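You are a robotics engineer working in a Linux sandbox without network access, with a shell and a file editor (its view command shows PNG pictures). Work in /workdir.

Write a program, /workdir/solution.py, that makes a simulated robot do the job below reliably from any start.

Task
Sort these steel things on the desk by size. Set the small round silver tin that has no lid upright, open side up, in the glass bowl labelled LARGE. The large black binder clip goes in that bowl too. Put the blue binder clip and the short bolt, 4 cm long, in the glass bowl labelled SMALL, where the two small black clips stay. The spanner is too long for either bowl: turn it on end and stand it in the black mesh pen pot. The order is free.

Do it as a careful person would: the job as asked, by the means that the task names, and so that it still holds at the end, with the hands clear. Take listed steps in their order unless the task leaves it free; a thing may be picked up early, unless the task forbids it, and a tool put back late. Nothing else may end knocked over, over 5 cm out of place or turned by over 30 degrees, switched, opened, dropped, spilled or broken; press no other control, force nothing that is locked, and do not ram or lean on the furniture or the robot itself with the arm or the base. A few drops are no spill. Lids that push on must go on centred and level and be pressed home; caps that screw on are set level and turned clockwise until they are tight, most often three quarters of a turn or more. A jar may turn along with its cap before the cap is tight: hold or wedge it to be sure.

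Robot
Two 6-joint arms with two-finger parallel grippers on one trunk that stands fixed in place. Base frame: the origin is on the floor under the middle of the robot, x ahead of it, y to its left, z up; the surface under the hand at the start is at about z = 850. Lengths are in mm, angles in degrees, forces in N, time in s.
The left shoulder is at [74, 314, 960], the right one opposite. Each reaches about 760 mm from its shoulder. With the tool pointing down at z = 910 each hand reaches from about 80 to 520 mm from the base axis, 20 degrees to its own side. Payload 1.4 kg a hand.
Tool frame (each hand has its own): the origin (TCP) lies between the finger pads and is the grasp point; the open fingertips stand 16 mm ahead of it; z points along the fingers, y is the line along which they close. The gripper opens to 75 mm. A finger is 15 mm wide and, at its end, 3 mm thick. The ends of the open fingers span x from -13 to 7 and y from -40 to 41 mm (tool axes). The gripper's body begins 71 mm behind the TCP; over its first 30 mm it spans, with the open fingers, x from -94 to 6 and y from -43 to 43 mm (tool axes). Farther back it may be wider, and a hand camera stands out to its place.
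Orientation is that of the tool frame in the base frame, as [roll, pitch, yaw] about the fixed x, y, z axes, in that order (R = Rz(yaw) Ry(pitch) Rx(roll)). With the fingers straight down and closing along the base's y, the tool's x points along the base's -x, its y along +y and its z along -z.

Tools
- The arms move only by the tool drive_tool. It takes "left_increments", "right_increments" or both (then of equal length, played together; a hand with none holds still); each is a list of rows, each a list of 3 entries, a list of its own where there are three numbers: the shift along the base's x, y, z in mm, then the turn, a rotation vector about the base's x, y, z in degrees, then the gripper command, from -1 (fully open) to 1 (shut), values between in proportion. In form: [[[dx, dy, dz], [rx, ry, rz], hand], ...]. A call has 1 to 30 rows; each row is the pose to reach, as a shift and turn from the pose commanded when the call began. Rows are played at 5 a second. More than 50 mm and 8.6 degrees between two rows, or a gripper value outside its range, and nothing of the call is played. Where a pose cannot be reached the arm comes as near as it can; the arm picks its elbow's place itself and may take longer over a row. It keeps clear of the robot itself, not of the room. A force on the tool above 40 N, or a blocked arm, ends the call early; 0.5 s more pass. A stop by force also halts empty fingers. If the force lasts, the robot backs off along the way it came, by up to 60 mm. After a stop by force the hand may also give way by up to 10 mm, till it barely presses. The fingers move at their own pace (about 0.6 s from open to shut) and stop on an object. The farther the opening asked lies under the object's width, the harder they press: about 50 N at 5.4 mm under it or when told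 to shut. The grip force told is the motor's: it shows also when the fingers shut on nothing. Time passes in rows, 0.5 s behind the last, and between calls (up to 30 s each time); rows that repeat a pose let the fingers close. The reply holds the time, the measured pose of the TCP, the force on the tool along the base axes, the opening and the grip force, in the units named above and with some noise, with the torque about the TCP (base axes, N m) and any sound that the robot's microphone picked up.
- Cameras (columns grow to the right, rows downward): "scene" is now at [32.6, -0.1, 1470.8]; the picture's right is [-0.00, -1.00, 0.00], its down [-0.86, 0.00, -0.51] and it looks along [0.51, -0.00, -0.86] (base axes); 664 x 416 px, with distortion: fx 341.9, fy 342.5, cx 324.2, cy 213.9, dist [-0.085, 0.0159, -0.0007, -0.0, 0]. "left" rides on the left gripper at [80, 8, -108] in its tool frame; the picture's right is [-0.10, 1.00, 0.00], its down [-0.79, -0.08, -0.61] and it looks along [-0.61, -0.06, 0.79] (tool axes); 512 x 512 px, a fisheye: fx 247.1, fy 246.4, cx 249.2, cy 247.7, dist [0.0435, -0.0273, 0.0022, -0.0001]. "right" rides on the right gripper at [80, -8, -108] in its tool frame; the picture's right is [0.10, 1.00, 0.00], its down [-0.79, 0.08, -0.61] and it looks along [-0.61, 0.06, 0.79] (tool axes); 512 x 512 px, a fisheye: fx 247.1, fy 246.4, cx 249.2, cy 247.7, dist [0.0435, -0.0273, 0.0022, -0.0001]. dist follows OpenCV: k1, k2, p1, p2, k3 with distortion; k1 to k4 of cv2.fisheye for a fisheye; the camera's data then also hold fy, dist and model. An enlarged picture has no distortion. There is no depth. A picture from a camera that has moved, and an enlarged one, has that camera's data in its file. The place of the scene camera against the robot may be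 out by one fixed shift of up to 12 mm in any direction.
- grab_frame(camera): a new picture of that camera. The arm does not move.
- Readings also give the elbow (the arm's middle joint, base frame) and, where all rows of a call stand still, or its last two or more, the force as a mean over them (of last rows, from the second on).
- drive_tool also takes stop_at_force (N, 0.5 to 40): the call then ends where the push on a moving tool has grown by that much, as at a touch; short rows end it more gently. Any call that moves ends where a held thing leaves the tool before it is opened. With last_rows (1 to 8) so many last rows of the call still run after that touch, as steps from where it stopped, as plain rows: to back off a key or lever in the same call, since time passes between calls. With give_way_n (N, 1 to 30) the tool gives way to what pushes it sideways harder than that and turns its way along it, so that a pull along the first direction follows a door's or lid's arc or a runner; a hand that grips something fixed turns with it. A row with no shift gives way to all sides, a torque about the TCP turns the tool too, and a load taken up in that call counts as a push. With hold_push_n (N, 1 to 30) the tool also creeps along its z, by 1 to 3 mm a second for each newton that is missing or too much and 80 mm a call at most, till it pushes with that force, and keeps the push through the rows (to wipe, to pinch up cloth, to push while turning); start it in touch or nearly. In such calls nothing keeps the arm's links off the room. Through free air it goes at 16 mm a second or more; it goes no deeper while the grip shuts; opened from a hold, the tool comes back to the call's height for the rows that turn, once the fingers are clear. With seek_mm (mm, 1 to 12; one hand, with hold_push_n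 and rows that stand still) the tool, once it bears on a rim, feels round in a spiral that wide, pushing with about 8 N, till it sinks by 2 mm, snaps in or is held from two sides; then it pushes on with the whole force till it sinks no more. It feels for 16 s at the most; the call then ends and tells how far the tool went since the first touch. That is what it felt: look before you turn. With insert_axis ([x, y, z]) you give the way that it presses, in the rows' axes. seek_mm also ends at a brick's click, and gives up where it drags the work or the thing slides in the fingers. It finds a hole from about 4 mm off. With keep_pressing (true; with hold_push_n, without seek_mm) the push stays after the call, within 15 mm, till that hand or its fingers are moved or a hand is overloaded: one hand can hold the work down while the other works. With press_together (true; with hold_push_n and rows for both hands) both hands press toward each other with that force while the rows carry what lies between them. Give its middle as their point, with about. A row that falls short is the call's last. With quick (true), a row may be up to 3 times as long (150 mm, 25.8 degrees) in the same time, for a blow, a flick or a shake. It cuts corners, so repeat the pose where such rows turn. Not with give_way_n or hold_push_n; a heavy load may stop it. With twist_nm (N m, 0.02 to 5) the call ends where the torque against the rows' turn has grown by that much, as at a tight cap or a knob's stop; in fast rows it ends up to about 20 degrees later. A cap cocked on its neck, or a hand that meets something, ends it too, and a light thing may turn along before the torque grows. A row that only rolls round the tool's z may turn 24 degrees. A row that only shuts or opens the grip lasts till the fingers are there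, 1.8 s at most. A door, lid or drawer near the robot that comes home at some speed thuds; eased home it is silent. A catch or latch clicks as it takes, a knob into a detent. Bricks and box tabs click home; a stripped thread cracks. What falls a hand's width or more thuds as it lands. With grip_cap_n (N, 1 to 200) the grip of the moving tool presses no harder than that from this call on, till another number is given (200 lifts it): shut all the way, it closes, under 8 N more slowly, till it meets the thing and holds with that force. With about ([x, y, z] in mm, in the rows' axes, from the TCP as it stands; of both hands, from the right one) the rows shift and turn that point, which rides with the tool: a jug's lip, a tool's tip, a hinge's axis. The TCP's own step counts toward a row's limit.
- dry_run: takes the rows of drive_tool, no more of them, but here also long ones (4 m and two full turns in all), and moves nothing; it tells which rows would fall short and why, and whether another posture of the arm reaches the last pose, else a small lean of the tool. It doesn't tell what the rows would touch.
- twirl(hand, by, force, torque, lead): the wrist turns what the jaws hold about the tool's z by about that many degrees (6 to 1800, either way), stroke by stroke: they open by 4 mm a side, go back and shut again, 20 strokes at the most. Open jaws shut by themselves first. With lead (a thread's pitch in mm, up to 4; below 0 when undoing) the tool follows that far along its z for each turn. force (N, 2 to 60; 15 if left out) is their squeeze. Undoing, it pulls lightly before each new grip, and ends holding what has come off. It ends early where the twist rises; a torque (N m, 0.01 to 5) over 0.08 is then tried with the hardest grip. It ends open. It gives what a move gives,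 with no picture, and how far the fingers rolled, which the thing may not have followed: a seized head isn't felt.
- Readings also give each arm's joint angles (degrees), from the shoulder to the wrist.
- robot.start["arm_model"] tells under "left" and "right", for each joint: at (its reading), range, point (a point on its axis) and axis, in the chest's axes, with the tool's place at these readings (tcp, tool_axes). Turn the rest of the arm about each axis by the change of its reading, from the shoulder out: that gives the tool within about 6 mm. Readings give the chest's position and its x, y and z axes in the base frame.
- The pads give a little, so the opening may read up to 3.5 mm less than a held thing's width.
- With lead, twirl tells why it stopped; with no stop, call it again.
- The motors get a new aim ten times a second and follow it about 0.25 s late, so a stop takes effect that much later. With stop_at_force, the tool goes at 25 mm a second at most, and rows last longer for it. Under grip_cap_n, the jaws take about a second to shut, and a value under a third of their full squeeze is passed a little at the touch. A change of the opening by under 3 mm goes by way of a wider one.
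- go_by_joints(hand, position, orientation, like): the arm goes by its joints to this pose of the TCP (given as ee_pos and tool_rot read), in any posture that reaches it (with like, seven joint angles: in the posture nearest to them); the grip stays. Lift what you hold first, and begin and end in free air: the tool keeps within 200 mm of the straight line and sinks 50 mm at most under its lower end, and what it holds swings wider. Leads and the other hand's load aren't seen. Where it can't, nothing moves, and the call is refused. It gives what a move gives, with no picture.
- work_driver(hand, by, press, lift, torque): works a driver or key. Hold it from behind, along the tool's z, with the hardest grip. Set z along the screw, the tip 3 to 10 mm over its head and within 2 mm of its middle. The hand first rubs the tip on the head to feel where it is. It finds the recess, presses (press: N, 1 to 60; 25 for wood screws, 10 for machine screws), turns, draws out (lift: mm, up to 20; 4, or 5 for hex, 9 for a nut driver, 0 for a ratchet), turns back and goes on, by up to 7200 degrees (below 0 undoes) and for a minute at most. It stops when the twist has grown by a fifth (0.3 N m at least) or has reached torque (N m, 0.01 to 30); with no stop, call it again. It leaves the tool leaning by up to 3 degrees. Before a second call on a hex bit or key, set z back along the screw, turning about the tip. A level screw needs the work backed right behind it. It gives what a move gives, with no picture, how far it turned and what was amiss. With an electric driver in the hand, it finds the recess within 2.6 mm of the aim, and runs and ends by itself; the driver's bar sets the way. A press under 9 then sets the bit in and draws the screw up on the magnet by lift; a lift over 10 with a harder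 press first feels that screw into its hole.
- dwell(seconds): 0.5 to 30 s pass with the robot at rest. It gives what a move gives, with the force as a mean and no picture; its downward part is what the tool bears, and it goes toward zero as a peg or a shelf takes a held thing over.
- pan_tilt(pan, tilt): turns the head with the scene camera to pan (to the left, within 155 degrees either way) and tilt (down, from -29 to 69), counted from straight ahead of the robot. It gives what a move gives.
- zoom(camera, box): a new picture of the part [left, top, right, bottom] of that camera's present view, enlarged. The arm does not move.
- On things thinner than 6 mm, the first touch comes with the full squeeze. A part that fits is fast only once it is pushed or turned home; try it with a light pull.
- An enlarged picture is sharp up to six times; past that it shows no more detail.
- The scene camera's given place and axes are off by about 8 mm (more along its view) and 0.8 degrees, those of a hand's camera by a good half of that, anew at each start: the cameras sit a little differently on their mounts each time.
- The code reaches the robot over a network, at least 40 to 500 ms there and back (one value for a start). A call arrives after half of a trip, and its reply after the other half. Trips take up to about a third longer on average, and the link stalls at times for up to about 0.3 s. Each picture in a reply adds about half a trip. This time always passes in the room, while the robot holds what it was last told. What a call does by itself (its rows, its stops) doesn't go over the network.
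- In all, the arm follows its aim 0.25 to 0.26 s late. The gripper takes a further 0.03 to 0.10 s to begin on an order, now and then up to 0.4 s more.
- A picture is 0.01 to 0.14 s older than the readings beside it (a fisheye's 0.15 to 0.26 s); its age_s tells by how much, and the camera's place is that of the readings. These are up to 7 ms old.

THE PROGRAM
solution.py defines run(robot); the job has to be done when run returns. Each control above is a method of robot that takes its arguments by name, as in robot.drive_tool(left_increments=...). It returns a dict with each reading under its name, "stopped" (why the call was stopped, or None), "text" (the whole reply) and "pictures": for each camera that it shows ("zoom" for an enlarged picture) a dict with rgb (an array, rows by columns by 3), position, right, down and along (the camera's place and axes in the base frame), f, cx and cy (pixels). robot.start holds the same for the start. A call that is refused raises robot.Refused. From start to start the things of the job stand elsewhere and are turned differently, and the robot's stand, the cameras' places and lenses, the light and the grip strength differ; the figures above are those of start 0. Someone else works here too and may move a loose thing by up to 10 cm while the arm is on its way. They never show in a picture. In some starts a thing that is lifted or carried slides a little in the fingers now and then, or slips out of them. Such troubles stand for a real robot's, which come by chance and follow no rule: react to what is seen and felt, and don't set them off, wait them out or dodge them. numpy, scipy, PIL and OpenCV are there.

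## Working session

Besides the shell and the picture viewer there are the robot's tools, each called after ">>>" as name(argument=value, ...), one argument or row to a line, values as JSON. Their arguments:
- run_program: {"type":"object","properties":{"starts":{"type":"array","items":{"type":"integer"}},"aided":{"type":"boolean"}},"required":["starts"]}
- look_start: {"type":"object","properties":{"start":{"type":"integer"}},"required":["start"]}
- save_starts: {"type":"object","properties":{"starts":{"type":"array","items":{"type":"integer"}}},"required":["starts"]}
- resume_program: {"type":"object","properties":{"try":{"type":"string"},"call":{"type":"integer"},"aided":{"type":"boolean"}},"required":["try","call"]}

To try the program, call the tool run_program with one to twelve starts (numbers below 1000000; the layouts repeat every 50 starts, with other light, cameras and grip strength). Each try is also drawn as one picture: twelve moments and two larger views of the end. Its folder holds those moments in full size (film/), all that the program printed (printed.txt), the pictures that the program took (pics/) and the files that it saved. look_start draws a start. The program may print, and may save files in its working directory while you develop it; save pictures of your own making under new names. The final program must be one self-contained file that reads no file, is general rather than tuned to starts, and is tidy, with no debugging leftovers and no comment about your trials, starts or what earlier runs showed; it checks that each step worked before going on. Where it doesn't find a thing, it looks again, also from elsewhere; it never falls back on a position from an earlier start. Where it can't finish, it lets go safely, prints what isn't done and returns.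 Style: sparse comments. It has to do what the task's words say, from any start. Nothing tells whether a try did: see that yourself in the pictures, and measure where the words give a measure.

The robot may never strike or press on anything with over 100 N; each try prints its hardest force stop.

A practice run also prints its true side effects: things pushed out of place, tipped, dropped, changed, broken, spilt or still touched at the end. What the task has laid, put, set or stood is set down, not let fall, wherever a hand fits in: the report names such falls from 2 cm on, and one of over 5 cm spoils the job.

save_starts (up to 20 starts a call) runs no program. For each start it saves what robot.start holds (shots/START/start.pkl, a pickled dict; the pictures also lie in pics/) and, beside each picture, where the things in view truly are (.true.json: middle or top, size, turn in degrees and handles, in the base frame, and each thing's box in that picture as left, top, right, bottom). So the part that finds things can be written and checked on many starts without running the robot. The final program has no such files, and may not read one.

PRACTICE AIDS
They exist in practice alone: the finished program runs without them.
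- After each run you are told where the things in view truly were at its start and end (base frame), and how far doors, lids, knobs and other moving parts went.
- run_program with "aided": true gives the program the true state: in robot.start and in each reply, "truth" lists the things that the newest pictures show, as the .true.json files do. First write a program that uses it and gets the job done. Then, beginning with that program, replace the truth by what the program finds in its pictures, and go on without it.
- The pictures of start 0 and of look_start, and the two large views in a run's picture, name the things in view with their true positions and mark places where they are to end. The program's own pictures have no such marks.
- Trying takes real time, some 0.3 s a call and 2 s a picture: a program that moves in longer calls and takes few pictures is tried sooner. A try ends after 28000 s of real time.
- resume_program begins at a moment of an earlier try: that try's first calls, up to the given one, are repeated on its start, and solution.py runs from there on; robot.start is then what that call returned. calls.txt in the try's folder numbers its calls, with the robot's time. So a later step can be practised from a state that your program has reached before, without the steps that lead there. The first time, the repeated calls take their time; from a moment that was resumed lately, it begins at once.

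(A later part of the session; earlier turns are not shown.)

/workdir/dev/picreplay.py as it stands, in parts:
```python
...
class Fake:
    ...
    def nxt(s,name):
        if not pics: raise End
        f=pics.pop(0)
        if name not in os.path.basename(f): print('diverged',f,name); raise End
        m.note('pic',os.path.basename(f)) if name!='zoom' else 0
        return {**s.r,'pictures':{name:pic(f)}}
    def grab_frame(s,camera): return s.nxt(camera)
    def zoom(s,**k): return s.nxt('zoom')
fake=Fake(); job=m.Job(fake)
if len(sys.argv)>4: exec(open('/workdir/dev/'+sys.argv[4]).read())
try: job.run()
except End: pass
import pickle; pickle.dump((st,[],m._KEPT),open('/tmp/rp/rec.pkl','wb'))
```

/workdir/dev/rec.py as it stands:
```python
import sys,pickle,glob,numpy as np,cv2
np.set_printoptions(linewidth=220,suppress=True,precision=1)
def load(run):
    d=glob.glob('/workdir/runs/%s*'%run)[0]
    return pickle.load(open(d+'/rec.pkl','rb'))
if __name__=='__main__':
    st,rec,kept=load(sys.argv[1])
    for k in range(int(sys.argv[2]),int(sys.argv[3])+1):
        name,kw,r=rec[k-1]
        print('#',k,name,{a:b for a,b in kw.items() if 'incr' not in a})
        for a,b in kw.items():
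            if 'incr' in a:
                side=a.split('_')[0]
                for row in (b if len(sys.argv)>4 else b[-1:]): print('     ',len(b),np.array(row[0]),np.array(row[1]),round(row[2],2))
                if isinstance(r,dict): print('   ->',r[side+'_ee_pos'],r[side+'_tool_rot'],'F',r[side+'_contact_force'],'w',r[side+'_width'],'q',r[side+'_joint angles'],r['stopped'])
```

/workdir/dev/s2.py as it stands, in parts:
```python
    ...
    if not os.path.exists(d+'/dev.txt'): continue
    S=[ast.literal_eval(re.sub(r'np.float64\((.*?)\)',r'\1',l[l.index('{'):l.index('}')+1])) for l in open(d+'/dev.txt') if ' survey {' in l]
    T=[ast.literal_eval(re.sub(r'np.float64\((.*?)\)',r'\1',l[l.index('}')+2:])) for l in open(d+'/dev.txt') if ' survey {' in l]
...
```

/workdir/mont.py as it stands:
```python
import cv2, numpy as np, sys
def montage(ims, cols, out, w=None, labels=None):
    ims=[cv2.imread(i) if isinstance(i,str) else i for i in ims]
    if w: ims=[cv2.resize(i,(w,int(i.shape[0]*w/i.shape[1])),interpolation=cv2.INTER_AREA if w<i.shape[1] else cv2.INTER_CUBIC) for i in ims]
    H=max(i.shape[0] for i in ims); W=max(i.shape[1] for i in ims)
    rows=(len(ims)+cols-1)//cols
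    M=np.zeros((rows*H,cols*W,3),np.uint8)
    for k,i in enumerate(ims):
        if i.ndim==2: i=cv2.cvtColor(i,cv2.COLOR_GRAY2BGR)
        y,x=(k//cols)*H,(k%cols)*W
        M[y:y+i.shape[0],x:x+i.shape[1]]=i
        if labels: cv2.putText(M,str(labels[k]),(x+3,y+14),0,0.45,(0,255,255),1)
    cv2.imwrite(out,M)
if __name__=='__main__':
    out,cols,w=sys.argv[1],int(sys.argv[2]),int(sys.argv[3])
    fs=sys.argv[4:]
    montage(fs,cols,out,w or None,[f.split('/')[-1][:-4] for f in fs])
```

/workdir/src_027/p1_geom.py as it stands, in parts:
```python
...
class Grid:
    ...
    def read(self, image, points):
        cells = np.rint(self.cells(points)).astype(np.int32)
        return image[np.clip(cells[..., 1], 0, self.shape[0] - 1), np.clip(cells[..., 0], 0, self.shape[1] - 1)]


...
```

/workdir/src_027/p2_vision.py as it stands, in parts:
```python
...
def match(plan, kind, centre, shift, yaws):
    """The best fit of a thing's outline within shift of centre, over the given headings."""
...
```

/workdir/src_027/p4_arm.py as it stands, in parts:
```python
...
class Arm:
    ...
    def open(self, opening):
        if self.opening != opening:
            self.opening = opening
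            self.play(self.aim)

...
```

```bash
cd /workdir; python3 - <<'EOF'
s=open('dev/picreplay.py').read()
s=s.replace("""    def zoom(s,**k): return s.nxt('zoom')""","""    def zoom(s,**k):
        f=sys._getframe(3)
        if f.f_code.co_name=='pot_change' and f.f_back.f_code.co_name=='survey': return s.z
        if sys._getframe(2).f_code.co_name=='deliver': return s.z
        s.z=s.nxt('zoom'); return s.z""")
open('dev/picreplay.py','w').write(s)
EOF
python3 dev/picreplay.py 027_start47 028_start47 146; grep -v -e search -e '   lower' /tmp/rp/dev.txt | sed "s/np.float64//g; s/'//g" | cut -c1-220 | tail -n +57
```

```text
Looking again: the grip on the tin failed.
Looking again: no way to move the tin was found.
#0    rim right [-0.2  0.2] 0.91 1.0
#0    inspect right 0.17 408.0
#0    empty 0
#0  survey {left: [623.0, 119.0], right: [611.0, -213.0], pot: [601.0, -26.0]} {tin: ([616.0, 270.0], 0, 0.63), large clip: ([486.0, 275.0], 161, 0.81), blue clip: ([606.0, -322.0], -132, 0.64), spanner: ([489.0, 32.0], 
#0  pick tin left c12 ypr(-45 40 0) o68 -> c56 ypr(-25 40 0) o46 gap7 [13.1 13.7 13.7  9.1 -5.2]
#0  pic 085_left.png
#0    look left 0.73 [-0.7  4.8 -2.3] [-0.8 -0.4  0.2]
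#0          refit 7 24 [-0.5  0.3 -0.2 -4.6 -0.4  0.1 -7.7 -3.7  5.4  2.1  1.8  0.8  0.2  0.2 -0.2  0.1 -0.1  0.4  0.5]
#0          rest [0.1 0.7 0.1]
#0    vessel left False [((0.89), (1.0), (0.3))]
#0    vessel right False [((0.94), (1.0), (0.2))]
#0    vessel pot False [((0.91), (1.0), (0.5))]
#0  pic 089_left.png
#0    look left 0.57 [ 2.2  7.2 -3.1] [-0.7 -0.1 -0.8]
#0          refit 8 47 [-0.6  0.7 -0.2 -4.7 -0.6 -0.  -9.3 -3.   4.6  2.6  2.  -0.1  0.2  0.1 -0.2  0.1 -0.1  0.4 -0.1]
#0          rest [ 0.8  5.  -1.1]
#0    seen [-1. 12.] 0.0 0.53 1.0
#0    near large clip 0.4 0.49
#0  pick tin left c12 ypr(45 40 0) o68 -> c56 ypr(-5 40 -0) o46 gap7 [13.1 21.7 21.7 10.5  0. ]
#0  pic 096_left.png
#0    look left 0.75 [-0.  -3.   2.1] [0.1 0.1 0.4]
#0          refit 9 39 [-0.5  0.6 -0.3 -4.6 -0.5  0.1 -7.8 -3.2  5.2  2.3  1.8  0.5  0.2  0.2 -0.2  0.1 -0.1  0.4  0.3]
#0          rest [0.3 0.2 0.5]
#0    vessel left False [((0.89), (1.0), (0.3))]
#0    vessel right False [((0.94), (1.0), (0.2))]
#0    vessel pot False [((0.91), (1.0), (0.5))]
#0  pic 101_left.png
#0    look left 0.73 [ 0.6 -0.9 -0.1] [-0.1  0.1  0.1]
#0          refit 10 40 [-0.4  0.5 -0.6 -4.3 -0.4  0.2 -6.6 -3.2  5.2  2.3  1.8  0.5  0.2  0.1 -0.2  0.1 -0.1  0.5  0.3]
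#0          rest [ 0.3 -0.3  0.2]
#0    seen [ 1.  -8.5] 0.0 0.56 1.0
#0    near large clip 0.2 0.1
#0  pick tin left c12 ypr(45 40 0) o68 -> c56 ypr(-5 40 -0) o46 gap7 [13.1 21.7 21.7 10.5  0. ]
#0  pic 108_left.png
#0    look left 0.82 [-0.1  1.8 -0.3] [-0.1 -0.1 -0. ]
#0          refit 11 42 [-0.5  0.8 -0.7 -4.3 -0.5  0.1 -7.8 -2.9  4.9  2.3  1.9  0.6  0.2  0.2 -0.3  0.1 -0.1  0.4  0.3]
#0          rest [0.1 0.9 0.1]
#0    vessel left False [((0.88), (0.96), (0.3))]
#0    vessel right False [((0.94), (1.0), (0.2))]
#0    vessel pot False [((0.91), (1.0), (0.5))]
#0  pic 113_left.png
#0    look left 0.79 [ 0.3  0.7 -0.7] [-0.1 -0.1 -0.2]
#0          refit 12 43 [-0.5  0.8 -0.7 -4.2 -0.5  0.1 -7.9 -2.9  4.8  2.3  1.9  0.6  0.2  0.2 -0.3  0.1 -0.1  0.4  0.2]
#0          rest [ 0.2  0.8 -0.2]
#0    seen [-0.5  0. ] 0.0 0.58 1.0
#0    near large clip -0.05 0.07
#0    down -1.5 [ 0.  -0.  -1.5] [0.  0.1 0. ]
#0    width 0.0
#0    empty 0
#0  survey {left: [623.0, 119.0], right: [611.0, -213.0], pot: [601.0, -26.0]} {tin: ([675.0, 200.0], 0, 0.6), large clip: ([486.0, 275.0], 161, 0.81), blue clip: ([606.0, -322.0], -132, 0.64), spanner: ([489.0, 32.0], -
```

```bash
cd /workdir; cat dev/stress.py; echo; echo -----; cat dev/moves.py; echo ----; ls dev/states | head -50; cat dev/lib.py
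```

```text
"""stress LAYOUTS...: shifts one thing as the mover might and plans the transfers that it bears on"""
from t3 import *
N=int(sys.argv[1]); GAP=float(sys.argv[2])
JOB=(('tin','left'),('large clip','left'),('blue clip','right'),('bolt','right'),('spanner','pot'))
def outline(t):
    return circle(t.at,t.reach,36) if t.kind in ('bowl','pot','tin') else t.placed(SHAPES[t.kind].points)*[1,1,0]+DESK*UP
def apart(a,b): return np.linalg.norm(outline(a)[:,None]-outline(b)[None],axis=2).min() if np.linalg.norm(a.at-b.at)>max(a.reach*(a.kind in PROFILES),b.reach*(b.kind in PROFILES)) else -1
def case(s,n):
    L=layout(s)
    if L is None: return None
    d,arms=L; rng=np.random.default_rng([s,n,int(GAP)]); al={**d.vessels,**d.things}
    back=max(v.at[0] for v in d.vessels.values())+45; front=min(t.at[0] for t in al.values())-15
    for _ in range(200):
        k=rng.choice(list(al)); t=al[k]; old=t.at.copy(); a=rng.uniform(0,6.283); t.at=old+rng.uniform(40,100)*np.array([np.cos(a),np.sin(a),0])
        if front<t.at[0]<back and all(apart(t,o)>GAP for o in al.values() if o is not t): break
        t.at=old
    for arm in arms: arm.fit=TYPICAL+rng.normal(size=19)*SPREAD*0.5*(np.arange(19)<6)
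    return d,arms,k,t,rng
if __name__=='__main__':
  for s in map(int,sys.argv[3:]):
    for n in range(N):
        c=case(s,n)
        if c is None: continue
        d,arms,k,t,rng=c; inside={'left':[],'right':[],'pot':[]}
        b=d.vessels['right']; g=Grid.around(b.at,60,.5)
        inside['right'].append(Heap(g,g.cover([Thing('tin',b.at,rng.uniform(0,360)).placed(block((6,28),(-17,17),[0]))]),17))
        out=[]; need={kk for kk,v in JOB if kk in d.things and (kk==k or v==k or np.linalg.norm(d.things[kk].at-t.at)<120+t.reach*.6 or np.linalg.norm(d.vessels[v].at-t.at)<150 and k=='pot')}
        if 'large clip' in need: need.add('tin')
        for kk,v in JOB:
            if kk not in d.things: continue
            th=d.things[kk]
            if kk in need:
                t0=time.time(); plan=None
                for A in ([arms if v=='pot' else [arms[v=='right']]]+[arms]):
                    plan=plan or plan_transfer(A,th,d.vessels[v],inside[v],d.obstacles(),[])
                if plan is None:
                    out.append('%s FAIL(%s)'%(kk,'release' if any(plan_grasps(a,th,d.obstacles()) for a in arms) else 'grasp')); continue
                arm,g_,r=plan; out.append('%s %d+%d'%(kk[:5],g_.cost,r.cost)+('(f%d)'%r.info[0] if hasattr(r,'info') and r.info[0]>19 else '')+(' t%d'%(time.time()-t0) if time.time()-t0>12 else ''))
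                c=r.p+r.R@g_.load.centre; ax=r.R@g_.load.axes[:,0]
                inside[v].append(Thing(kk,[c[0],c[1],856],np.degrees(np.arctan2(ax[1],ax[0]))))
            del d.things[kk]
        print(s,n,k,t.at[:2].astype(int),'|',' | '.join(out),flush=True)

-----
import sys; sys.path.insert(0,'/workdir/dev')
from rec import *
st,rec,kept=load(sys.argv[1])
last={}
for k,(name,kw,r) in enumerate([(0,0,st)]+rec):
    if not isinstance(r,dict) or not r.get('pictures'): continue
    tr=r.get('truth',[]); tr=tr.get('things',[]) if isinstance(tr,dict) else tr
    for t in tr:
        if 'centre' not in t or any(w in t['name'] for w in('lever','jaw','button')): continue
        key=t['name']+('' if t['name']!='glass bowl' else 'LR'[t['centre'][1]<20])
        if 'small binder' in key: continue
        c=np.array(t['centre']+[t.get('yaw',0),t.get('tilt',0)],float)
        if key in last and (np.abs(c[:3]-last[key][1][:3]).max()>2 or abs(c[4]-last[key][1][4])>4) and (len(sys.argv)<3 or any(w in key for w in sys.argv[2:])): print('#%d..%d'%(last[key][0],k),key,last[key][1],'->',c)
        last[key]=(k,c)
----
015_start102_314_bolt.pkl
015_start102_374_spanner.pkl
015_start102_417_spanner.pkl
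015_start102_447_spanner.pkl
015_start102_468_spanner.pkl
015_start102_58_tin.pkl
015_start104_384_spanner.pkl
015_start104_427_spanner.pkl
015_start104_509_bolt.pkl
015_start104_62_tin.pkl
015_start104_650_bolt.pkl
015_start104_98_largeclip.pkl
015_start105_339_blueclip.pkl
015_start105_369_bolt.pkl
015_start105_409_bolt.pkl
015_start105_439_spanner.pkl
015_start105_480_spanner.pkl
015_start105_63_tin.pkl
015_start105_95_tin.pkl
019_start22_118_largeclip.pkl
019_start22_179_blueclip.pkl
019_start22_234_bolt.pkl
019_start22_298_spanner.pkl
019_start22_60_tin.pkl
import sys,glob,pickle,time
sys.path.insert(0,'/workdir')
from mont import montage
for _f in sorted(glob.glob('/workdir/src/p*.py')):
    exec(compile(open(_f).read(),_f,'exec'))
np.set_printoptions(linewidth=200,suppress=True,precision=1)
NAMES={'tin':'silver disc tin','large clip':'large binder clip','blue clip':'blue binder clip','bolt':'small bolt','spanner':'spanner','pot':'pen pot','bowl':'glass bowl'}
def show(plan,things=(),scale=1,img=None):
    im=np.clip(plan.rgb[...,::-1],0,255).astype(np.uint8).copy() if img is None else img
    im[~plan.valid]=im[~plan.valid]//2
    im=cv2.resize(im,None,fx=scale,fy=scale,interpolation=cv2.INTER_CUBIC)
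    for t in things:
        hs=[circle(t.at+RIMS[t.kind][1]*UP,RIMS[t.kind][0],48)] if t.kind in RIMS else t.hulls()
        for h in hs:
            c=(plan.grid.cells(cast(h,plan.eye))+.5)*scale-.5
            cv2.polylines(im,[cv2.convexHull(np.round(c*16).astype(np.int32))],True,(0,255,0),1,cv2.LINE_AA,4)
    return np.ascontiguousarray(im.transpose(1,0,2)[::-1,::-1])
def note(*a,level=1):
    if level<=LEVEL: print(*a)
LEVEL=1
def unkeep(d):
    v=View.__new__(View); v.__dict__.update(d); v.rgb=cv2.imdecode(d['rgb'],1); v.bright=np.log(v.rgb.mean(2,dtype=np.float32)+8)
    v.blind=np.unpackbits(d['blind'])[:v.bright.size].reshape(v.bright.shape); return v
def unthing(d):
    t=Thing.__new__(Thing); t.__dict__.update(d); return t
def tile(ims,cols,name,size=None):
    if size: ims=[cv2.resize(i,size,interpolation=cv2.INTER_AREA) for i in ims]
    h=max(i.shape[0] for i in ims); w=max(i.shape[1] for i in ims); rows=-(-len(ims)//cols)
    out=np.zeros((rows*h,cols*w,3),np.uint8)
    for k,i in enumerate(ims): out[k//cols*h:k//cols*h+i.shape[0],k%cols*w:k%cols*w+i.shape[1]]=i if i.ndim==3 else i[...,None]
    cv2.imwrite('/workdir/v/'+name,out)
def label(im,t):
    im=np.ascontiguousarray(im); cv2.putText(im,t,(3,14),0,0.5,(0,0,0),3); cv2.putText(im,t,(3,14),0,0.5,(0,255,255),1); return im
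def keep(*a): pass
def state(name):
    class U(pickle.Unpickler):
        def persistent_load(s,p): return None
        def find_class(s,mod,n): return globals()[n] if mod=='sol' else super().find_class(mod,n)
    return U(open(glob.glob('/workdir/dev/states/%s*'%name)[0],'rb')).load()
def describe(m):
    a = Rotation.from_matrix(m.R @ DOWNWARD).as_euler('ZXY', degrees=True)
    return 'c%.0f ypr(%.0f %.0f %.0f) o%.0f' % (m.cost, a[0], -a[2], a[1], m.opening) + (' gap%.0f' % m.gap if hasattr(m, 'gap') else '') + (' ' + str(np.array(m.info)) if hasattr(m, 'info') else '')
```

```bash
cd /workdir; cat src/p1_geom.py
```

```text
"""Sorts the steel things on the desk into the two glass bowls and the pen pot.

The scene camera maps the desk. Each arm is calibrated against that map with its hand camera,
grasps and set-downs are planned over a height map, and every step is checked by sight or touch.
Lengths are in mm and angles in degrees.
"""
import copy
import functools
import itertools

import cv2
import numpy as np
from scipy.ndimage import distance_transform_edt, gaussian_filter1d, map_coordinates
from scipy.optimize import least_squares
from scipy.spatial.transform import Rotation

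DESK = 850.0
UP = np.array([0.0, 0.0, 1.0])
DOWNWARD = np.diag([-1.0, 1.0, -1.0])
JOINTS = [0, 1, 3, 4, 5, 6]
STROKE = 75.0
FAR = 25.0


class Setback(Exception):
    """A step did not work out; the job goes on from a new look at the desk."""


# ---------------------------------------------------------------- geometry

def unit(v):
    v = np.asarray(v, float)
    return v / (np.linalg.norm(v, axis=-1, keepdims=True) + 1e-12)


def turn(vector):
    return Rotation.from_rotvec(np.asarray(vector, float), degrees=True).as_matrix()


def turn_between(to, start):
    return Rotation.from_matrix(to @ np.swapaxes(start, -1, -2)).as_rotvec(degrees=True)


def attitude(yaw, pitch=0.0, roll=0.0):
    """Tool axes with the fingers leaning by pitch toward the heading yaw and by roll to its left."""
    angles = np.stack(np.broadcast_arrays(yaw, roll, -np.asarray(pitch, float)), -1)
    return Rotation.from_euler("ZXY", angles, degrees=True).as_matrix() @ DOWNWARD


def carried(points, p, R):
    """Points of the tool frame in the base frame, for one pose or many."""
    return np.float32(points) @ np.float32(np.swapaxes(R, -1, -2)) + np.float32(p)[..., None, :]


def combinations(*values):
    return np.array(list(itertools.product(*values)), float).T


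def circle(centre, radius, count=24):
    angle = np.arange(count) * 2 * np.pi / count
    return np.asarray(centre, float) + radius * np.stack([np.cos(angle), np.sin(angle), 0 * angle], 1)


def drum(x, y, radius, bottom, top):
    return np.vstack([circle([x, y, bottom], radius), circle([x, y, top], radius)])


def block(xs, ys, zs):
    return combinations(xs, ys, zs).T


def along(start, end, spacing):
    count = int(np.linalg.norm(np.subtract(end, start)) / spacing) + 2
    return np.linspace(start, end, count)


def blur(image, sigma):
    return cv2.GaussianBlur(image, (0, 0), sigma)


def grow(mask, radius):
    size = 2 * int(round(radius)) + 1
    return cv2.dilate(mask.astype(np.uint8), cv2.getStructuringElement(cv2.MORPH_ELLIPSE, (size, size))) > 0


def opened(mask, size):
    return cv2.morphologyEx(mask.astype(np.uint8), cv2.MORPH_OPEN, np.ones((size, size))) > 0


def fill_hull(image, pixels, value):
    hull = cv2.convexHull(np.round(np.clip(pixels, -3000, 5000) * 16).astype(np.int32))
    cv2.fillConvexPoly(image, hull, value, shift=4)


def cast(points, eye, height=DESK):
    """Where the rays from eye through the points meet a level plane."""
    drop = np.maximum(eye[2] - points[..., 2:], 0.08 * (eye[2] - height))
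    return eye + (points - eye) * (eye[2] - height) / drop


class Grid:
    """A level raster whose columns run along x and rows along y."""

    def __init__(self, low, high, step):
        self.low, self.step = np.array(low[:2], float), step
        self.shape = tuple(np.round((np.array(high[:2]) - self.low)[::-1] / step).astype(int) + 1)

    @classmethod
    def around(cls, centre, reach, step):
        reach = np.ceil(reach / step) * step
        return cls(np.subtract(centre[:2], reach), np.add(centre[:2], reach), step)

    def points(self, height=DESK):
        rows, columns = np.indices(self.shape, np.float32)
        return np.dstack([self.low[0] + columns * self.step, self.low[1] + rows * self.step, 0 * rows + height])

    def cells(self, points):
        return (points[..., :2] - self.low) / self.step

    def place(self, cell):
        return np.append(self.low + np.asarray(cell) * self.step, DESK)

    def cover(self, hulls):
        mask = np.zeros(self.shape, np.uint8)
        for points in hulls:
            fill_hull(mask, self.cells(points), 1)
        return mask > 0

    def read(self, image, points):
        cells = np.rint(self.cells(points)).astype(np.int32)
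        return image[np.clip(cells[..., 1], 0, self.shape[0] - 1), np.clip(cells[..., 0], 0, self.shape[1] - 1)]


def jacobian(tcp, pivots, axes, weight=4.0):
    """How the hand shifts and turns for a degree of each joint, with a degree of turn counted as weight mm."""
    return np.concatenate([np.radians(np.cross(axes, tcp[:, None] - pivots)), weight * axes], 2)


def joint_step(slope, error):
    return np.linalg.solve(slope @ slope.transpose(0, 2, 1) + 0.02 * np.eye(6), slope @ error[..., None])[..., 0]


def bounded_step(q, slope, error, low, high):
    """Joint angles that lessen the error; one that runs out stays at its bound, and the others make up for it."""
    step, held = joint_step(slope, error), np.zeros(q.shape, bool)
    share = 25 / np.maximum(np.abs(step).max(1, keepdims=True), 25)
    step *= share
    for _ in range(2):
        excess = np.abs(q + step - np.clip(q + step, low, high)) / (np.abs(step) + 1) * ~held
        held |= (excess > 1e-6) & (excess == excess.max(1, keepdims=True))
        step = held * (np.clip(q + step, low, high) - q)
        step += joint_step(slope * ~held[..., None], share * error - (step[:, None] @ slope)[:, 0])
    return np.clip(q + np.clip(step, -25, 25), low, high)


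class Chain:
    """The nominal kinematics of one arm, for many postures at once."""

    def __init__(self, model, chest):
        self.start = np.array(model["at"])[JOINTS]
        self.limits = np.array(model["range"])[JOINTS]
        self.pivots = np.array(model["point"])[JOINTS] + chest
        self.axes = unit(np.array(model["axis"])[JOINTS])
        self.tcp = np.array(model["tcp"]) + chest
        self.tool = Rotation.from_matrix(np.array(model["tool_axes"]).T).as_matrix()

    def forward(self, q):
        q = np.atleast_2d(q)
        rotation, shift = np.tile(np.eye(3), (len(q), 1, 1)), np.zeros((len(q), 3))
        pivots, axes = [], []
        for joint in range(6):
            pivots.append(rotation @ self.pivots[joint] + shift)
            axes.append(rotation @ self.axes[joint])
            rotation = rotation @ turn((q[:, joint] - self.start[joint])[:, None] * self.axes[joint])
            shift = pivots[-1] - rotation @ self.pivots[joint]
        return rotation @ self.tcp + shift, rotation @ self.tool, np.stack(pivots, 1), np.stack(axes, 1)

    def seed(self, p, R):
        radial = unit((p + R @ WRIST - self.pivots[0]) * [1, 1, 0])
        lean = np.degrees(np.arctan2((R[:, :, 2] * radial).sum(1), -R[:, 2, 2]))
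        q = np.tile([0.0, 30.0, 75.0, 75.0, 90.0, 0.0], (len(p), 1))
        q[:, 0] = np.degrees(np.arctan2(radial[:, 1], radial[:, 0])) * self.axes[0, 2]
        q[:, 3] -= lean
        for joint, axis in ((4, 2), (5, 0)):
            _, now, _, axes = self.forward(q)
            have, want = now[:, :, axis], R[:, :, axis]
            q[:, joint] += np.degrees(np.arctan2((np.cross(have, want) * axes[:, joint]).sum(1), (have * want).sum(1)))
        return q

    def inverse(self, p, R, seed=None, bounds=None, weight=4.0):
        """Joint readings for the poses, and how far each falls short.

        For given readings, bounds tells the true joint angles and the least and greatest readings that may be used.
        """
        p, R = np.reshape(p, (-1, 3)), np.reshape(R, (-1, 3, 3))
        count = max(len(p), len(R))
        p, R = np.broadcast_to(p, (count, 3)), np.broadcast_to(R, (count, 3, 3))
        low, high = self.limits.T
        q = np.clip(self.seed(p, R) if seed is None else np.broadcast_to(seed, (count, 6)), low, high)
        for _ in range(14):
            at, tool, pivots, axes = self.forward(q)
            slope = jacobian(at, pivots, axes, weight)
            if bounds is not None:
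                angles, low, high = bounds(q)
                at, tool = self.forward(angles)[:2]
            error = np.hstack([p - at, weight * turn_between(R, tool)])
            if np.abs(error).max() < 0.02 and (np.abs(q - np.clip(q, low, high)) < 0.1).all():
                break
            q = bounded_step(q, slope, error, low, high)
        return q, np.linalg.norm(error, axis=1)


# ---------------------------------------------------------------- shapes

WRIST = np.array([-44.0, 0.0, -166.5])
FINGERTIP = np.array([6.7, 0.0, 15.0])


def finger_section(depth, opening, side):
    """The corners of one finger's cross section, at a depth behind its tip."""
    back = np.interp(depth, [0, 53, 76], [-4, -58, -94])
    thick = np.interp(depth, [0, 25, 70], [3, 7, 27])
    rib, thin = max(back, -18), 3 + 0.12 * depth
    outline = [(7, 0), (7, thick), (rib, thick if rib > back else thin), (back, thin), (back, 0)]
    return np.array([(x, side * (opening / 2 + y), 16 - depth) for x, y in outline])


def hand_hulls(opening):
    fingers = [np.vstack([finger_section(depth, opening, side) for depth in span])
               for side in (-1, 1) for span in ((0, 25), (25, 53), (53, 80))]
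    return fingers + [block((-94, 7), (-opening / 2 - 28, opening / 2 + 28), (-62, -76)),
                      block((-94, 7), (-44, 44), (-66, -92)), drum(-44, 0, 30, -90, -140)]


CAMERA_HULL = block((0, 101), (-20, 20), (-97, -129))


@functools.lru_cache(maxsize=64)
def hand_points(opening):
    """Points on the outside of the gripper, its camera and the wrist, in the tool frame."""
    points = []
    for side, depth in itertools.product((-1, 1), (0, 4, 9, 15, 21, 27, 33, 39, 45, 51, 58, 66, 76)):
        corners = finger_section(depth, opening, side)
        points += [along(a, b, 9)[:-1] for a, b in zip(corners[:-1], corners[1:])] + [corners[-1:]]
    points.append(block(np.linspace(-94, 7, 7), np.linspace(-44, 44, 6), (-66, -92)))
    points += [circle([-44, 0, z], 34, 10) for z in (-110, -135, -160, -185)]
    points.append(block(np.linspace(-5, 70, 8), (-9, 9), (-109, -121)))
    points.append(block((69, 85, 101), (-20, 0, 20), (-97, -113, -129)))
    return np.unique(np.vstack(points).round(1), axis=0).astype(np.float32)


class Shape:
    """A thing as convex parts, in a frame on the desk whose y is the line it is gripped along."""

    def __init__(self, colour, parts, width, flank, grips, wires=(), faces=(), holes=()):
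        self.colour, self.parts, self.width, self.flank, self.grips = colour, parts, width, flank, grips
        self.wires, self.faces, self.holes = wires, faces, holes
        self.height = max(part[:, 2].max() for part in parts)
        corners = [along(a, b, 5) for part in parts if len(part) == 8 for a, b in itertools.combinations(part, 2)]
        body = np.vstack(corners + parts)
        points = np.vstack([body] + [along(a, b, 4) for wire in wires for a, b in zip(wire[:-1], wire[1:])])
        kept = np.unique(np.round(points / 4), axis=0, return_index=True)[1]
        self.points, self.solid = points[kept], kept < len(body)
        self.reach = np.linalg.norm(points[:, :2], axis=1).max()


def binder_clip(colour, scale):
    body = np.vstack([block([-10.5], (-16, 16), (0, 14)), block([11.5], (-16, 16), (3.5, 9))])
    half = np.array([(11, 5.5), (28, 2.6), (38, 6.8), (43, 4.8), (45, 0)])
    loop = np.vstack([half, half[-2::-1] * [1, -1]])
    wires = [np.column_stack([loop, np.interp(loop[:, 0], (11, 45), heights)]) * scale for heights in ((8, 7), (4, 1))]
    return Shape(colour, [body * scale], 32 * scale, 13 * scale, [-3 * scale, 3.5 * scale], wires)


def rod(start, end, radius, height):
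    return drum(0, 0, radius, start, end)[:, [2, 0, 1]] + [0, 0, height]


SHAPES = {
    "tin": Shape("steel", [drum(0, 0, 20, 0, 19)], 40, 19, [0], faces=[circle([0, 0, 19], 19.3)]),
    "large clip": binder_clip("dark", 1.0),
    "blue clip": binder_clip("blue", 0.6),
    "bolt": Shape("steel", [rod(-21, -15.5, 6.4, 6)] + [rod(x, x + 12, 3.6, 5) for x in (-15.5, -3.5, 8.5)],
                  7.2, 8, [0, 5]),
    "spanner": Shape("steel", [drum(-76.5, 0, 10.3, 0, 9), block((-68, 36), (-6.3, 6.3), (2, 6.5)),
                               np.vstack([block([36], (-6.4, 6.4), (2, 6.5)), block([61], (-8.6, 8.6), (2, 6.5))]),
                               drum(73, 0, 14.3, 1, 7)], 12.6, 7, [-48, -40, 36, 44],
                     holes=[drum(-76.5, 0, 6, 5, 9), block((67, 90), (-6, 6), (1, 7))]),
}

# rim: radius, height above the desk, and the width of the dark line it draws
RIMS = {"bowl": (51.05, 54.5, 3.0), "pot": (38.5, 94.5, 4.5)}
# radius against height of the surface that is met from above
PROFILES = {"bowl": ([0, 22, 30, 37, 43, 47, 49, 49.5, 53], [6, 6, 7.5, 12, 20, 31, 43, 56, 56]),
            "wall": ([0, 40, 43, 47, 49, 49.5, 53], [-1, -1, 20, 31, 43, 56, 56]),
            "pot": ([0, 35, 35.5, 41], [3, 3, 98, 98]),
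            "tin": ([0, 20], [19, 19]),
            "filled pot": ([0, 58], [172, 172])}


def gap_table(radii, heights):
    """Signed distance to a round thing over height and radius, in steps of half a millimetre."""
    solid = np.arange(0, 200, 0.5)[:, None] < np.interp(np.arange(0, 85, 0.5), radii, heights, right=-1)
    return np.float32(distance_transform_edt(~solid) - distance_transform_edt(solid)) / 2


GAPS = {kind: gap_table(*profile) for kind, profile in PROFILES.items()}


class Thing:
    def __init__(self, kind, at, yaw=0.0, score=0.0):
        self.kind, self.at, self.yaw, self.score, self.seen = kind, np.array(at, float), yaw, score, 0.0
        if kind in PROFILES:
            self.reach, self.height = (values[-1] for values in PROFILES[kind])
        else:
            self.reach, self.height = SHAPES[kind].reach, SHAPES[kind].height

    def placed(self, points):
        return points @ turn(self.yaw * UP).T + self.at

    def hulls(self):
        if self.kind not in SHAPES:
            return [np.vstack([circle(self.at, min(self.reach, 45)), circle(self.at + self.height * UP, self.reach)])]
        shape = SHAPES[self.kind]
        return [self.placed(part) for part in (*shape.parts, *shape.wires)]

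    def gap(self, points):
        """How far the points are from the thing and from the space under it."""
        local = (points - self.at) @ turn(self.yaw * UP)
        if self.kind in GAPS:
            table = GAPS[self.kind]
            row = np.clip(2 * local[:, 2] + 0.5, 0, len(table) - 1)
            column = np.minimum(2 * np.hypot(local[:, 0], local[:, 1]) + 0.5, table.shape[1] - 1)
            return table[row.astype(int), column.astype(int)]
        shape, gap = SHAPES[self.kind], np.inf
        for part in (*shape.parts, *shape.wires):
            outside = np.maximum(part.min(0) - 50 * UP - local, local - part.max(0))
            gap = np.minimum(gap, np.linalg.norm(np.maximum(outside, 0), axis=1) + np.minimum(outside.max(1), 0))
        return gap


class Heap:
    """Things of unknown shape: the cells that they cover, and a height that they stay under."""

    def __init__(self, grid, mask, height):
        self.grid, self.height = grid, height
        self.reach = max(grid.shape) * grid.step / 2
        self.at = self.middle = grid.place(np.array(grid.shape[::-1]) / 2)
        outside, inside = (cv2.distanceTransform(np.uint8(m), cv2.DIST_L2, 5) for m in (~mask, mask))
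        self.distance = (np.minimum(outside, 1e3) - inside) * grid.step

    def gap(self, points):
        beside, above = self.grid.read(self.distance, points + self.middle - self.at), points[:, 2] - DESK - self.height
        return np.hypot(np.maximum(beside, 0), np.maximum(above, 0)) + np.minimum(np.maximum(beside, above), 0)


def clearance(points, obstacles):
    """The least gap between each set of points and the obstacles, up to FAR."""
    flat = points.reshape(-1, 3)
    gaps = np.full(len(flat), FAR, np.float32)
    for obstacle in obstacles:
        near = np.flatnonzero(flat[:, 2] < obstacle.at[2] + obstacle.height + FAR)
        for axis in (0, 1):
            near = near[np.abs(flat[near, axis] - obstacle.at[axis]) < obstacle.reach + FAR]
        gaps[near] = np.minimum(gaps[near], obstacle.gap(flat[near]))
    return gaps.reshape(points.shape[:-1]).min(-1)
```

```bash
cd /workdir; cat dev/t3.py; python3 - <<'EOF'
import sys; sys.path.insert(0,'dev')
from rec import *
st,rec,kept=load('028_start47')
m=st['arm_model']['left']
for k in m: print(k, np.array(m[k]).round(2).tolist())
EOF
df -h /workdir | tail -1; ls runs | wc -l; ls runs/*/rec.pkl | wc -l
```

```text
from lib import *
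import json
class R_: pass
def layout(s):
    st=pickle.load(open(f'shots/{s}/start.pkl','rb')); th={}
    for c in ['scene','left','right']:
        for t in json.load(open(f'shots/{s}/pics/000_{c}.true.json'))['things']:
            if 'centre' in t: th[(t['name'],tuple(t['centre']))]=t
    r=R_(); r.start=st; d=Desk(r)
    b=sorted([t['centre'][:2] for t in th.values() if t['name']=='glass bowl'],key=lambda c:c[1])
    if len(b)<2: return None
    d.view=R_(); d.view.eye=np.array([32,0,1470.]); d.vessels={'right':Thing('bowl',[*b[0],850]),'left':Thing('bowl',[*b[1],850])}
    for t in th.values():
        for k,n in NAMES.items():
            if t['name']==n and k!='bowl':
                x=Thing(k,[*t['centre'][:2],850],t['yaw']+(90 if 'clip' in k else 0))
                (d.vessels if k=='pot' else d.things)[k]=x
    return d,[Arm(r,side,d) for side in('left','right')]
def ypr(R):
    a=Rotation.from_matrix(R@DOWNWARD).as_euler('ZXY',degrees=True); return (round(a[0]),round(-a[2]),round(a[1]))
if __name__=='__main__':
  for s in map(int,sys.argv[1:]):
    L=layout(s)
    if L is None: continue
    d,arms=L; rng=np.random.default_rng(s); inside={'left':[],'right':[],'pot':[]}
    b=d.vessels['right']; g=Grid.around(b.at,60,.5); a=rng.uniform(0,360)
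    inside['right'].append(Heap(g,g.cover([Thing('tin',b.at,a).placed(block((6,28),(-17,17),[0]))]),17))
    print('--',s,{k:v.at[:2].astype(int).tolist() for k,v in d.vessels.items()})
    for k,v in (('tin','left'),('large clip','left'),('blue clip','right'),('bolt','right'),('spanner','pot')):
        if k not in d.things: continue
        t0=time.time(); th=d.things[k]
        try:
            arm,g_,r=plan_transfer(arms if v=='pot' else [arms[v=='right']],th,d.vessels[v],inside[v],d.obstacles(),[])
            print(f'{k:10s}',arm.side[0],'g %4.0f'%g_.cost,ypr(g_.R),g_.opening,'r %4.0f'%r.cost,ypr(r.R),'gap %.0f'%r.gap,*[float(x).__round__(1) for x in getattr(r,'info',())],'t %.1f'%(time.time()-t0))
            c=r.p+r.R@g_.load.centre; ax=r.R@g_.load.axes[:,0]
            inside[v].append(Thing(k,[c[0],c[1],856],np.degrees(np.arctan2(ax[1],ax[0]))))
        except TypeError as e: print(k,'FAIL',th.at,th.yaw)
        del d.things[k]
at [0.2, 26.29, 0.0, 92.07, 62.47, 89.62, -0.25]
range [[-148.0, 173.0], [-88.0, 118.0], [0.0, 0.0], [2.0, 175.0], [-88.0, 88.0], [2.0, 178.0], [-118.0, 118.0]]
point [[60.0, 300.0, -40.9], [80.0, 299.9, 0.0], [80.0, 299.9, 0.0], [196.9, 299.5, 236.7], [441.0, 298.6, 173.1], [479.5, 298.5, 98.6], [439.4, 298.4, 63.8]]
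axis [[0.0, 0.0, -1.0], [0.0, 1.0, 0.0], [0.0, 0.0, 0.0], [0.0, 1.0, 0.0], [0.0, 1.0, 0.0], [1.0, -0.0, -0.01], [0.01, 0.01, 1.0]]
/dev/vda        252G   12G   70G  15% /
120
83Traceback (most recent call last):
  File "<stdin>", line 5, in <module>
numpy._core._exceptions._UFuncOutputCastingError: Cannot cast ufunc 'multiply' output from dtype('float64') to dtype('bool') with casting rule 'same_kind'
```

```bash
cd /workdir; cat > dev/movers.py <<'EOF'
import glob,re,ast,numpy as np
n=0;ev=0
for f in sorted(glob.glob('/workdir/runs/*/dev.txt')):
    last={};n+=1;picked=set()
    for l in open(f):
        l=l.replace('np.float64','').replace('np.float32','')
        m=re.match(r'#(\d+)\s+(pick|nudge) (tin|large clip|blue clip|bolt|spanner)',l)
        if m: cur=m.group(3)
        if re.match(r'#\d+\s+(width|down)',l) and 'cur' in globals(): picked.add(cur)
        m=re.match(r'#(\d+)\s+survey (\{.*?\}) (\{.*\})',l)
        if not m: continue
        try: v,t=ast.literal_eval(m.group(2)),ast.literal_eval(m.group(3))
        except Exception as e: continue
        now={**v,**{k:x[0] for k,x in t.items()}}
        for k,x in now.items():
            if k in last and np.linalg.norm(np.subtract(x,last[k]))>25 and k not in picked:
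                ev+=1;print(f.split('/')[-2],'#'+m.group(1),k,last[k],'->',x,np.subtract(x,last[k]),round(np.linalg.norm(np.subtract(x,last[k]))),'back',max(p[0] for p in v.values()))
        last.update(now); picked=set()
print(n,ev)
EOF
python3 dev/movers.py
```

```text
008_start2 #363 right [524.0, -223.0] -> [512.0, -254.0] [-12. -31.] 33 back 606.0
008_start3 #317 pot [641.0, 10.0] -> [583.0, 17.0] [-58.   7.] 58 back 614.0
008_start5 #320 pot [544.0, -34.0] -> [485.0, -42.0] [-59.  -8.] 60 back 522.0
008_start6 #51 left [560.0, 116.0] -> [596.0, 188.0] [36. 72.] 80 back 608.0
009_start10 #64 pot [526.0, 75.0] -> [484.0, 10.0] [-42. -65.] 77 back 609.0
009_start12 #87 tin [436.0, 323.0] -> [528.0, 338.0] [92. 15.] 93 back 650.0
011_start52 #83 tin [415.0, 307.0] -> [436.0, 252.0] [ 21. -55.] 59 back 600.0
011_start54 #65 pot [625.0, 21.0] -> [596.0, -56.0] [-29. -77.] 82 back 655.0
015_start102 #58 pot [599.0, -62.0] -> [595.0, -159.0] [ -4. -97.] 97 back 605.0
015_start104 #62 pot [629.0, 10.0] -> [612.0, -86.0] [-17. -96.] 97 back 658.0
015_start106 #64 pot [608.0, -26.0] -> [579.0, -90.0] [-29. -64.] 70 back 579.0
016_start105 #83 tin [439.0, 306.0] -> [506.0, 237.0] [ 67. -69.] 96 back 543.0
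017_start116 #81 tin [596.0, 290.0] -> [554.0, 327.0] [-42.  37.] 56 back 570.0
018_start20 #63 pot [520.0, 23.0] -> [515.0, 73.0] [-5. 50.] 50 back 522.0
018_start22 #64 pot [543.0, 16.0] -> [521.0, -43.0] [-22. -59.] 63 back 606.0
018_start22 #320 right [596.0, -216.0] -> [658.0, -230.0] [ 62. -14.] 64 back 658.0
018_start25 #60 pot [519.0, 50.0] -> [502.0, 125.0] [-17.  75.] 77 back 574.0
019_start103 #261 bolt [488.0, -140.0] -> [540.0, -167.0] [ 52. -27.] 59 back 608.0
020_start159 #184 spanner [435.0, -24.0] -> [496.0, -70.0] [ 61. -46.] 76 back 563.0
020_start167 #82 tin [432.0, 388.0] -> [438.0, 324.0] [  6. -64.] 64 back 605.0
020_start169 #65 pot [477.0, -23.0] -> [520.0, 20.0] [43. 43.] 61 back 528.0
021_start204 #48 left [642.0, 163.0] -> [697.0, 217.0] [55. 54.] 77 back 697.0
026_start78 #63 pot [562.0, 106.0] -> [529.0, 33.0] [-33. -73.] 80 back 549.0
026_start79 #95 tin [600.0, 365.0] -> [558.0, 300.0] [-42. -65.] 77 back 574.0
028_start47 #65 pot [601.0, -26.0] -> [670.0, -59.0] [ 69. -33.] 76 back 670.0
83 25
```

```bash
cd /workdir; cat runs/027_start44/printed.txt; ls runs/027_start44/pics | grep -v json | tail -75 | tr '\n' ' '; ls runs/027_start44/film; tail -200 runs/027_start44/calls.txt | awk '{printf "%s:%s:%s ", $1,$2,substr($4,1,2)}'
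```

```text
Looking again: the spanner met something on its way down.
Looking again: the spanner met something on its way down.
Looking again: the spanner needs another grip.
Looking again: the right arm stopped: stopped in row 13 (right hand): the held thing left the tool; the commanded pose is now the measured one.
252_right.png 253_zoom.png 256_right.png 280_right.png 282_zoom.png 283_zoom.png 284_zoom.png 285_zoom.png 286_zoom.png 287_zoom.png 288_zoom.png 293_right.png 294_zoom.png 297_right.png 317_right.png 318_zoom.png 322_right.png 347_right.png 350_zoom.png 351_zoom.png 352_zoom.png 353_zoom.png 354_zoom.png 355_zoom.png 356_zoom.png 362_right.png 363_zoom.png 366_right.png 386_right.png 387_zoom.png 390_right.png 404_zoom.png 405_zoom.png 406_zoom.png 407_zoom.png 408_zoom.png 409_zoom.png 410_zoom.png 415_right.png 416_zoom.png 419_right.png 431_zoom.png 432_zoom.png 433_zoom.png 434_zoom.png 435_zoom.png 436_zoom.png 437_zoom.png 442_right.png 443_zoom.png 446_right.png 470_zoom.png 471_zoom.png 472_zoom.png 474_zoom.png 475_zoom.png 476_zoom.png 477_zoom.png 482_right.png 483_zoom.png 486_right.png 510_zoom.png 511_zoom.png 512_zoom.png 513_zoom.png 514_zoom.png 515_zoom.png 516_zoom.png 523_right.png 524_zoom.png 527_right.png 556_right.png 557_zoom.png 560_right.png 586_zoom.png 00_0s.png
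01_40s.png
02_70s.png
03_119s.png
04_171s.png
05_242s.png
06_308s.png
07_426s.png
08_595s.png
09_781s.png
10_870s.png
11_974s.png
335:621.2:dr 336:624.0:dr 337:626.5:dr 338:630.9:dr 339:636.6:dr 340:638.3:dr 341:639.8:dw 342:640.3:gr 343:641.2:zo 344:642.7:dr 345:644.2:dw 346:644.7:gr 347:646.3:dr 348:647.6:dr 349:649.1:dr 350:650.5:dr 351:651.9:dr 352:653.4:dr 353:654.9:dw 354:656.1:dr 355:657.5:dr 356:658.9:dr 357:661.4:dr 358:668.1:dr 359:668.6:zo 360:669.4:zo 361:670.2:zo 362:670.9:zo 363:671.7:zo 364:672.4:zo 365:675.4:zo 366:679.0:dr 367:685.4:dr 368:687.0:dr 369:688.5:dw 370:689.0:gr 371:689.8:zo 372:691.2:dr 373:692.7:dw 374:693.2:gr 375:695.0:dr 376:696.6:dr 377:698.1:dr 378:699.3:dr 379:700.8:dw 380:702.1:dr 381:703.5:dr 382:704.9:dr 383:707.3:dr 384:714.4:dr 385:714.9:zo 386:715.6:zo 387:716.3:zo 388:717.1:zo 389:717.9:zo 390:718.6:zo 391:721.5:zo 392:728.5:dr 393:730.8:dr 394:733.0:dr 395:734.5:dw 396:735.0:gr 397:736.2:zo 398:738.9:dr 399:740.4:dw 400:740.9:gr 401:742.9:dr 402:744.4:dr 403:745.9:dr 404:747.3:dr 405:748.5:dr 406:749.7:dr 407:750.9:dr 408:752.1:dr 409:753.3:dr 410:755.1:dr 411:756.4:dr 412:757.8:dr 413:759.6:dr 414:761.2:dr 415:762.8:dw 416:764.0:dr 417:765.4:dr 418:766.9:dr 419:768.9:dr 420:770.5:dr 421:772.5:dr 422:778.6:dr 423:779.1:zo 424:779.9:zo 425:780.7:zo 426:781.5:zo 427:782.2:zo 428:783.0:zo 429:787.3:zo 430:791.9:dr 431:796.8:dr 432:798.4:dr 433:800.0:dw 434:800.4:gr 435:801.6:zo 436:804.3:dr 437:805.8:dw 438:806.3:gr 439:808.9:dr 440:810.4:dr 441:811.8:dr 442:813.0:dr 443:814.2:dr 444:815.5:dr 445:816.7:dr 446:817.9:dr 447:819.1:dr 448:820.4:dr 449:821.5:dr 450:824.5:dr 451:827.0:dr 452:831.5:dr 453:834.9:dr 454:836.4:dw 455:837.6:dr 456:839.0:dr 457:840.5:dr 458:842.4:dr 459:844.2:dr 460:849.2:dr 461:849.8:zo 462:850.5:zo 463:851.2:zo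 464:851.9:zo 465:852.7:zo 466:853.5:zo 467:858.7:zo 468:862.9:dr 469:869.6:dr 470:871.3:dr 471:873.2:dr 472:874.7:dw 473:875.2:gr 474:876.4:zo 475:878.9:dr 476:880.5:dw 477:881.0:gr 478:883.3:dr 479:884.6:dr 480:886.0:dr 481:887.2:dr 482:888.7:dr 483:889.9:dr 484:891.3:dr 485:892.7:dr 486:894.2:dr 487:895.4:dr 488:896.6:dr 489:897.8:dr 490:899.0:dr 491:900.3:dr 492:901.5:dr 493:902.7:dr 494:903.9:dr 495:905.1:dr 496:906.3:dr 497:907.6:dr 498:908.8:dr 499:911.6:dr 500:914.0:dr 501:918.5:dr 502:924.9:dr 503:926.9:dr 504:928.4:dw 505:929.0:gr 506:930.0:zo 507:931.7:dr 508:933.2:dw 509:933.7:gr 510:935.4:dr 511:936.9:dr 512:938.3:dr 513:939.7:dr 514:941.1:dr 515:942.5:dr 516:943.9:dr 517:945.3:dr 518:946.8:dr 519:948.0:dr 520:949.2:dr 521:950.4:dr 522:951.6:dr 523:953.0:dr 524:954.2:dr 525:955.4:dr 526:956.6:dr 527:957.9:dr 528:959.3:dr 529:962.5:dr 530:964.1:dr 531:965.5:dr 532:970.6:dr 533:973.0:dr 534:973.5:zo 
```

>>> save_starts(
  starts=[20,21,22,23,24,25,26,27,28,29,30,31,32,33,34,35,36,37,38,39],
)

```text
shots/20: start.pkl, pics/000_scene.true.json, pics/000_right.true.json, pics/000_left.true.json
shots/21: start.pkl, pics/000_scene.true.json, pics/000_right.true.json, pics/000_left.true.json
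shots/22: start.pkl, pics/000_scene.true.json, pics/000_right.true.json, pics/000_left.true.json
shots/23: start.pkl, pics/000_scene.true.json, pics/000_right.true.json, pics/000_left.true.json
shots/24: start.pkl, pics/000_scene.true.json, pics/000_right.true.json, pics/000_left.true.json
shots/25: start.pkl, pics/000_scene.true.json, pics/000_right.true.json, pics/000_left.true.json
shots/26: start.pkl, pics/000_scene.true.json, pics/000_right.true.json, pics/000_left.true.json
shots/27: start.pkl, pics/000_scene.true.json, pics/000_right.true.json, pics/000_left.true.json
shots/28: start.pkl, pics/000_scene.true.json, pics/000_right.true.json, pics/000_left.true.json
shots/29: start.pkl, pics/000_scene.true.json, pics/000_right.true.json, pics/000_left.true.json
shots/30: start.pkl, pics/000_scene.true.json, pics/000_right.true.json, pics/000_left.true.json
shots/31: start.pkl, pics/000_scene.true.json, pics/000_right.true.json, pics/000_left.true.json
shots/32: start.pkl, pics/000_scene.true.json, pics/000_right.true.json, pics/000_left.true.json
shots/33: start.pkl, pics/000_scene.true.json, pics/000_right.true.json, pics/000_left.true.json
shots/34: start.pkl, pics/000_scene.true.json, pics/000_right.true.json, pics/000_left.true.json
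shots/35: start.pkl, pics/000_scene.true.json, pics/000_right.true.json, pics/000_left.true.json
shots/36: start.pkl, pics/000_scene.true.json, pics/000_right.true.json, pics/000_left.true.json
shots/37: start.pkl, pics/000_scene.true.json, pics/000_right.true.json, pics/000_left.true.json
shots/38: start.pkl, pics/000_scene.true.json, pics/000_right.true.json, pics/000_left.true.json
shots/39: start.pkl, pics/000_scene.true.json, pics/000_right.true.json, pics/000_left.true.json
```

>>> save_starts(
  starts=[40,41,42,43,44,45,46,47,48,49],
)

```text
shots/40: start.pkl, pics/000_scene.true.json, pics/000_right.true.json, pics/000_left.true.json
shots/41: start.pkl, pics/000_scene.true.json, pics/000_right.true.json, pics/000_left.true.json
shots/42: start.pkl, pics/000_scene.true.json, pics/000_right.true.json, pics/000_left.true.json
shots/43: start.pkl, pics/000_scene.true.json, pics/000_right.true.json, pics/000_left.true.json
shots/44: start.pkl, pics/000_scene.true.json, pics/000_right.true.json, pics/000_left.true.json
shots/45: start.pkl, pics/000_scene.true.json, pics/000_right.true.json, pics/000_left.true.json
shots/46: start.pkl, pics/000_scene.true.json, pics/000_right.true.json, pics/000_left.true.json
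shots/47: start.pkl, pics/000_scene.true.json, pics/000_right.true.json, pics/000_left.true.json
shots/48: start.pkl, pics/000_scene.true.json, pics/000_right.true.json, pics/000_left.true.json
shots/49: start.pkl, pics/000_scene.true.json, pics/000_right.true.json, pics/000_left.true.json
```

```bash
cd /workdir; P=runs/027_start44/pics; python3 mont.py v/a.png 3 640 $P/363_zoom.png $P/387_zoom.png $P/416_zoom.png $P/443_zoom.png $P/483_zoom.png $P/557_zoom.png $P/390_right.png $P/419_right.png $P/560_right.png
```

```text
(no output)
```

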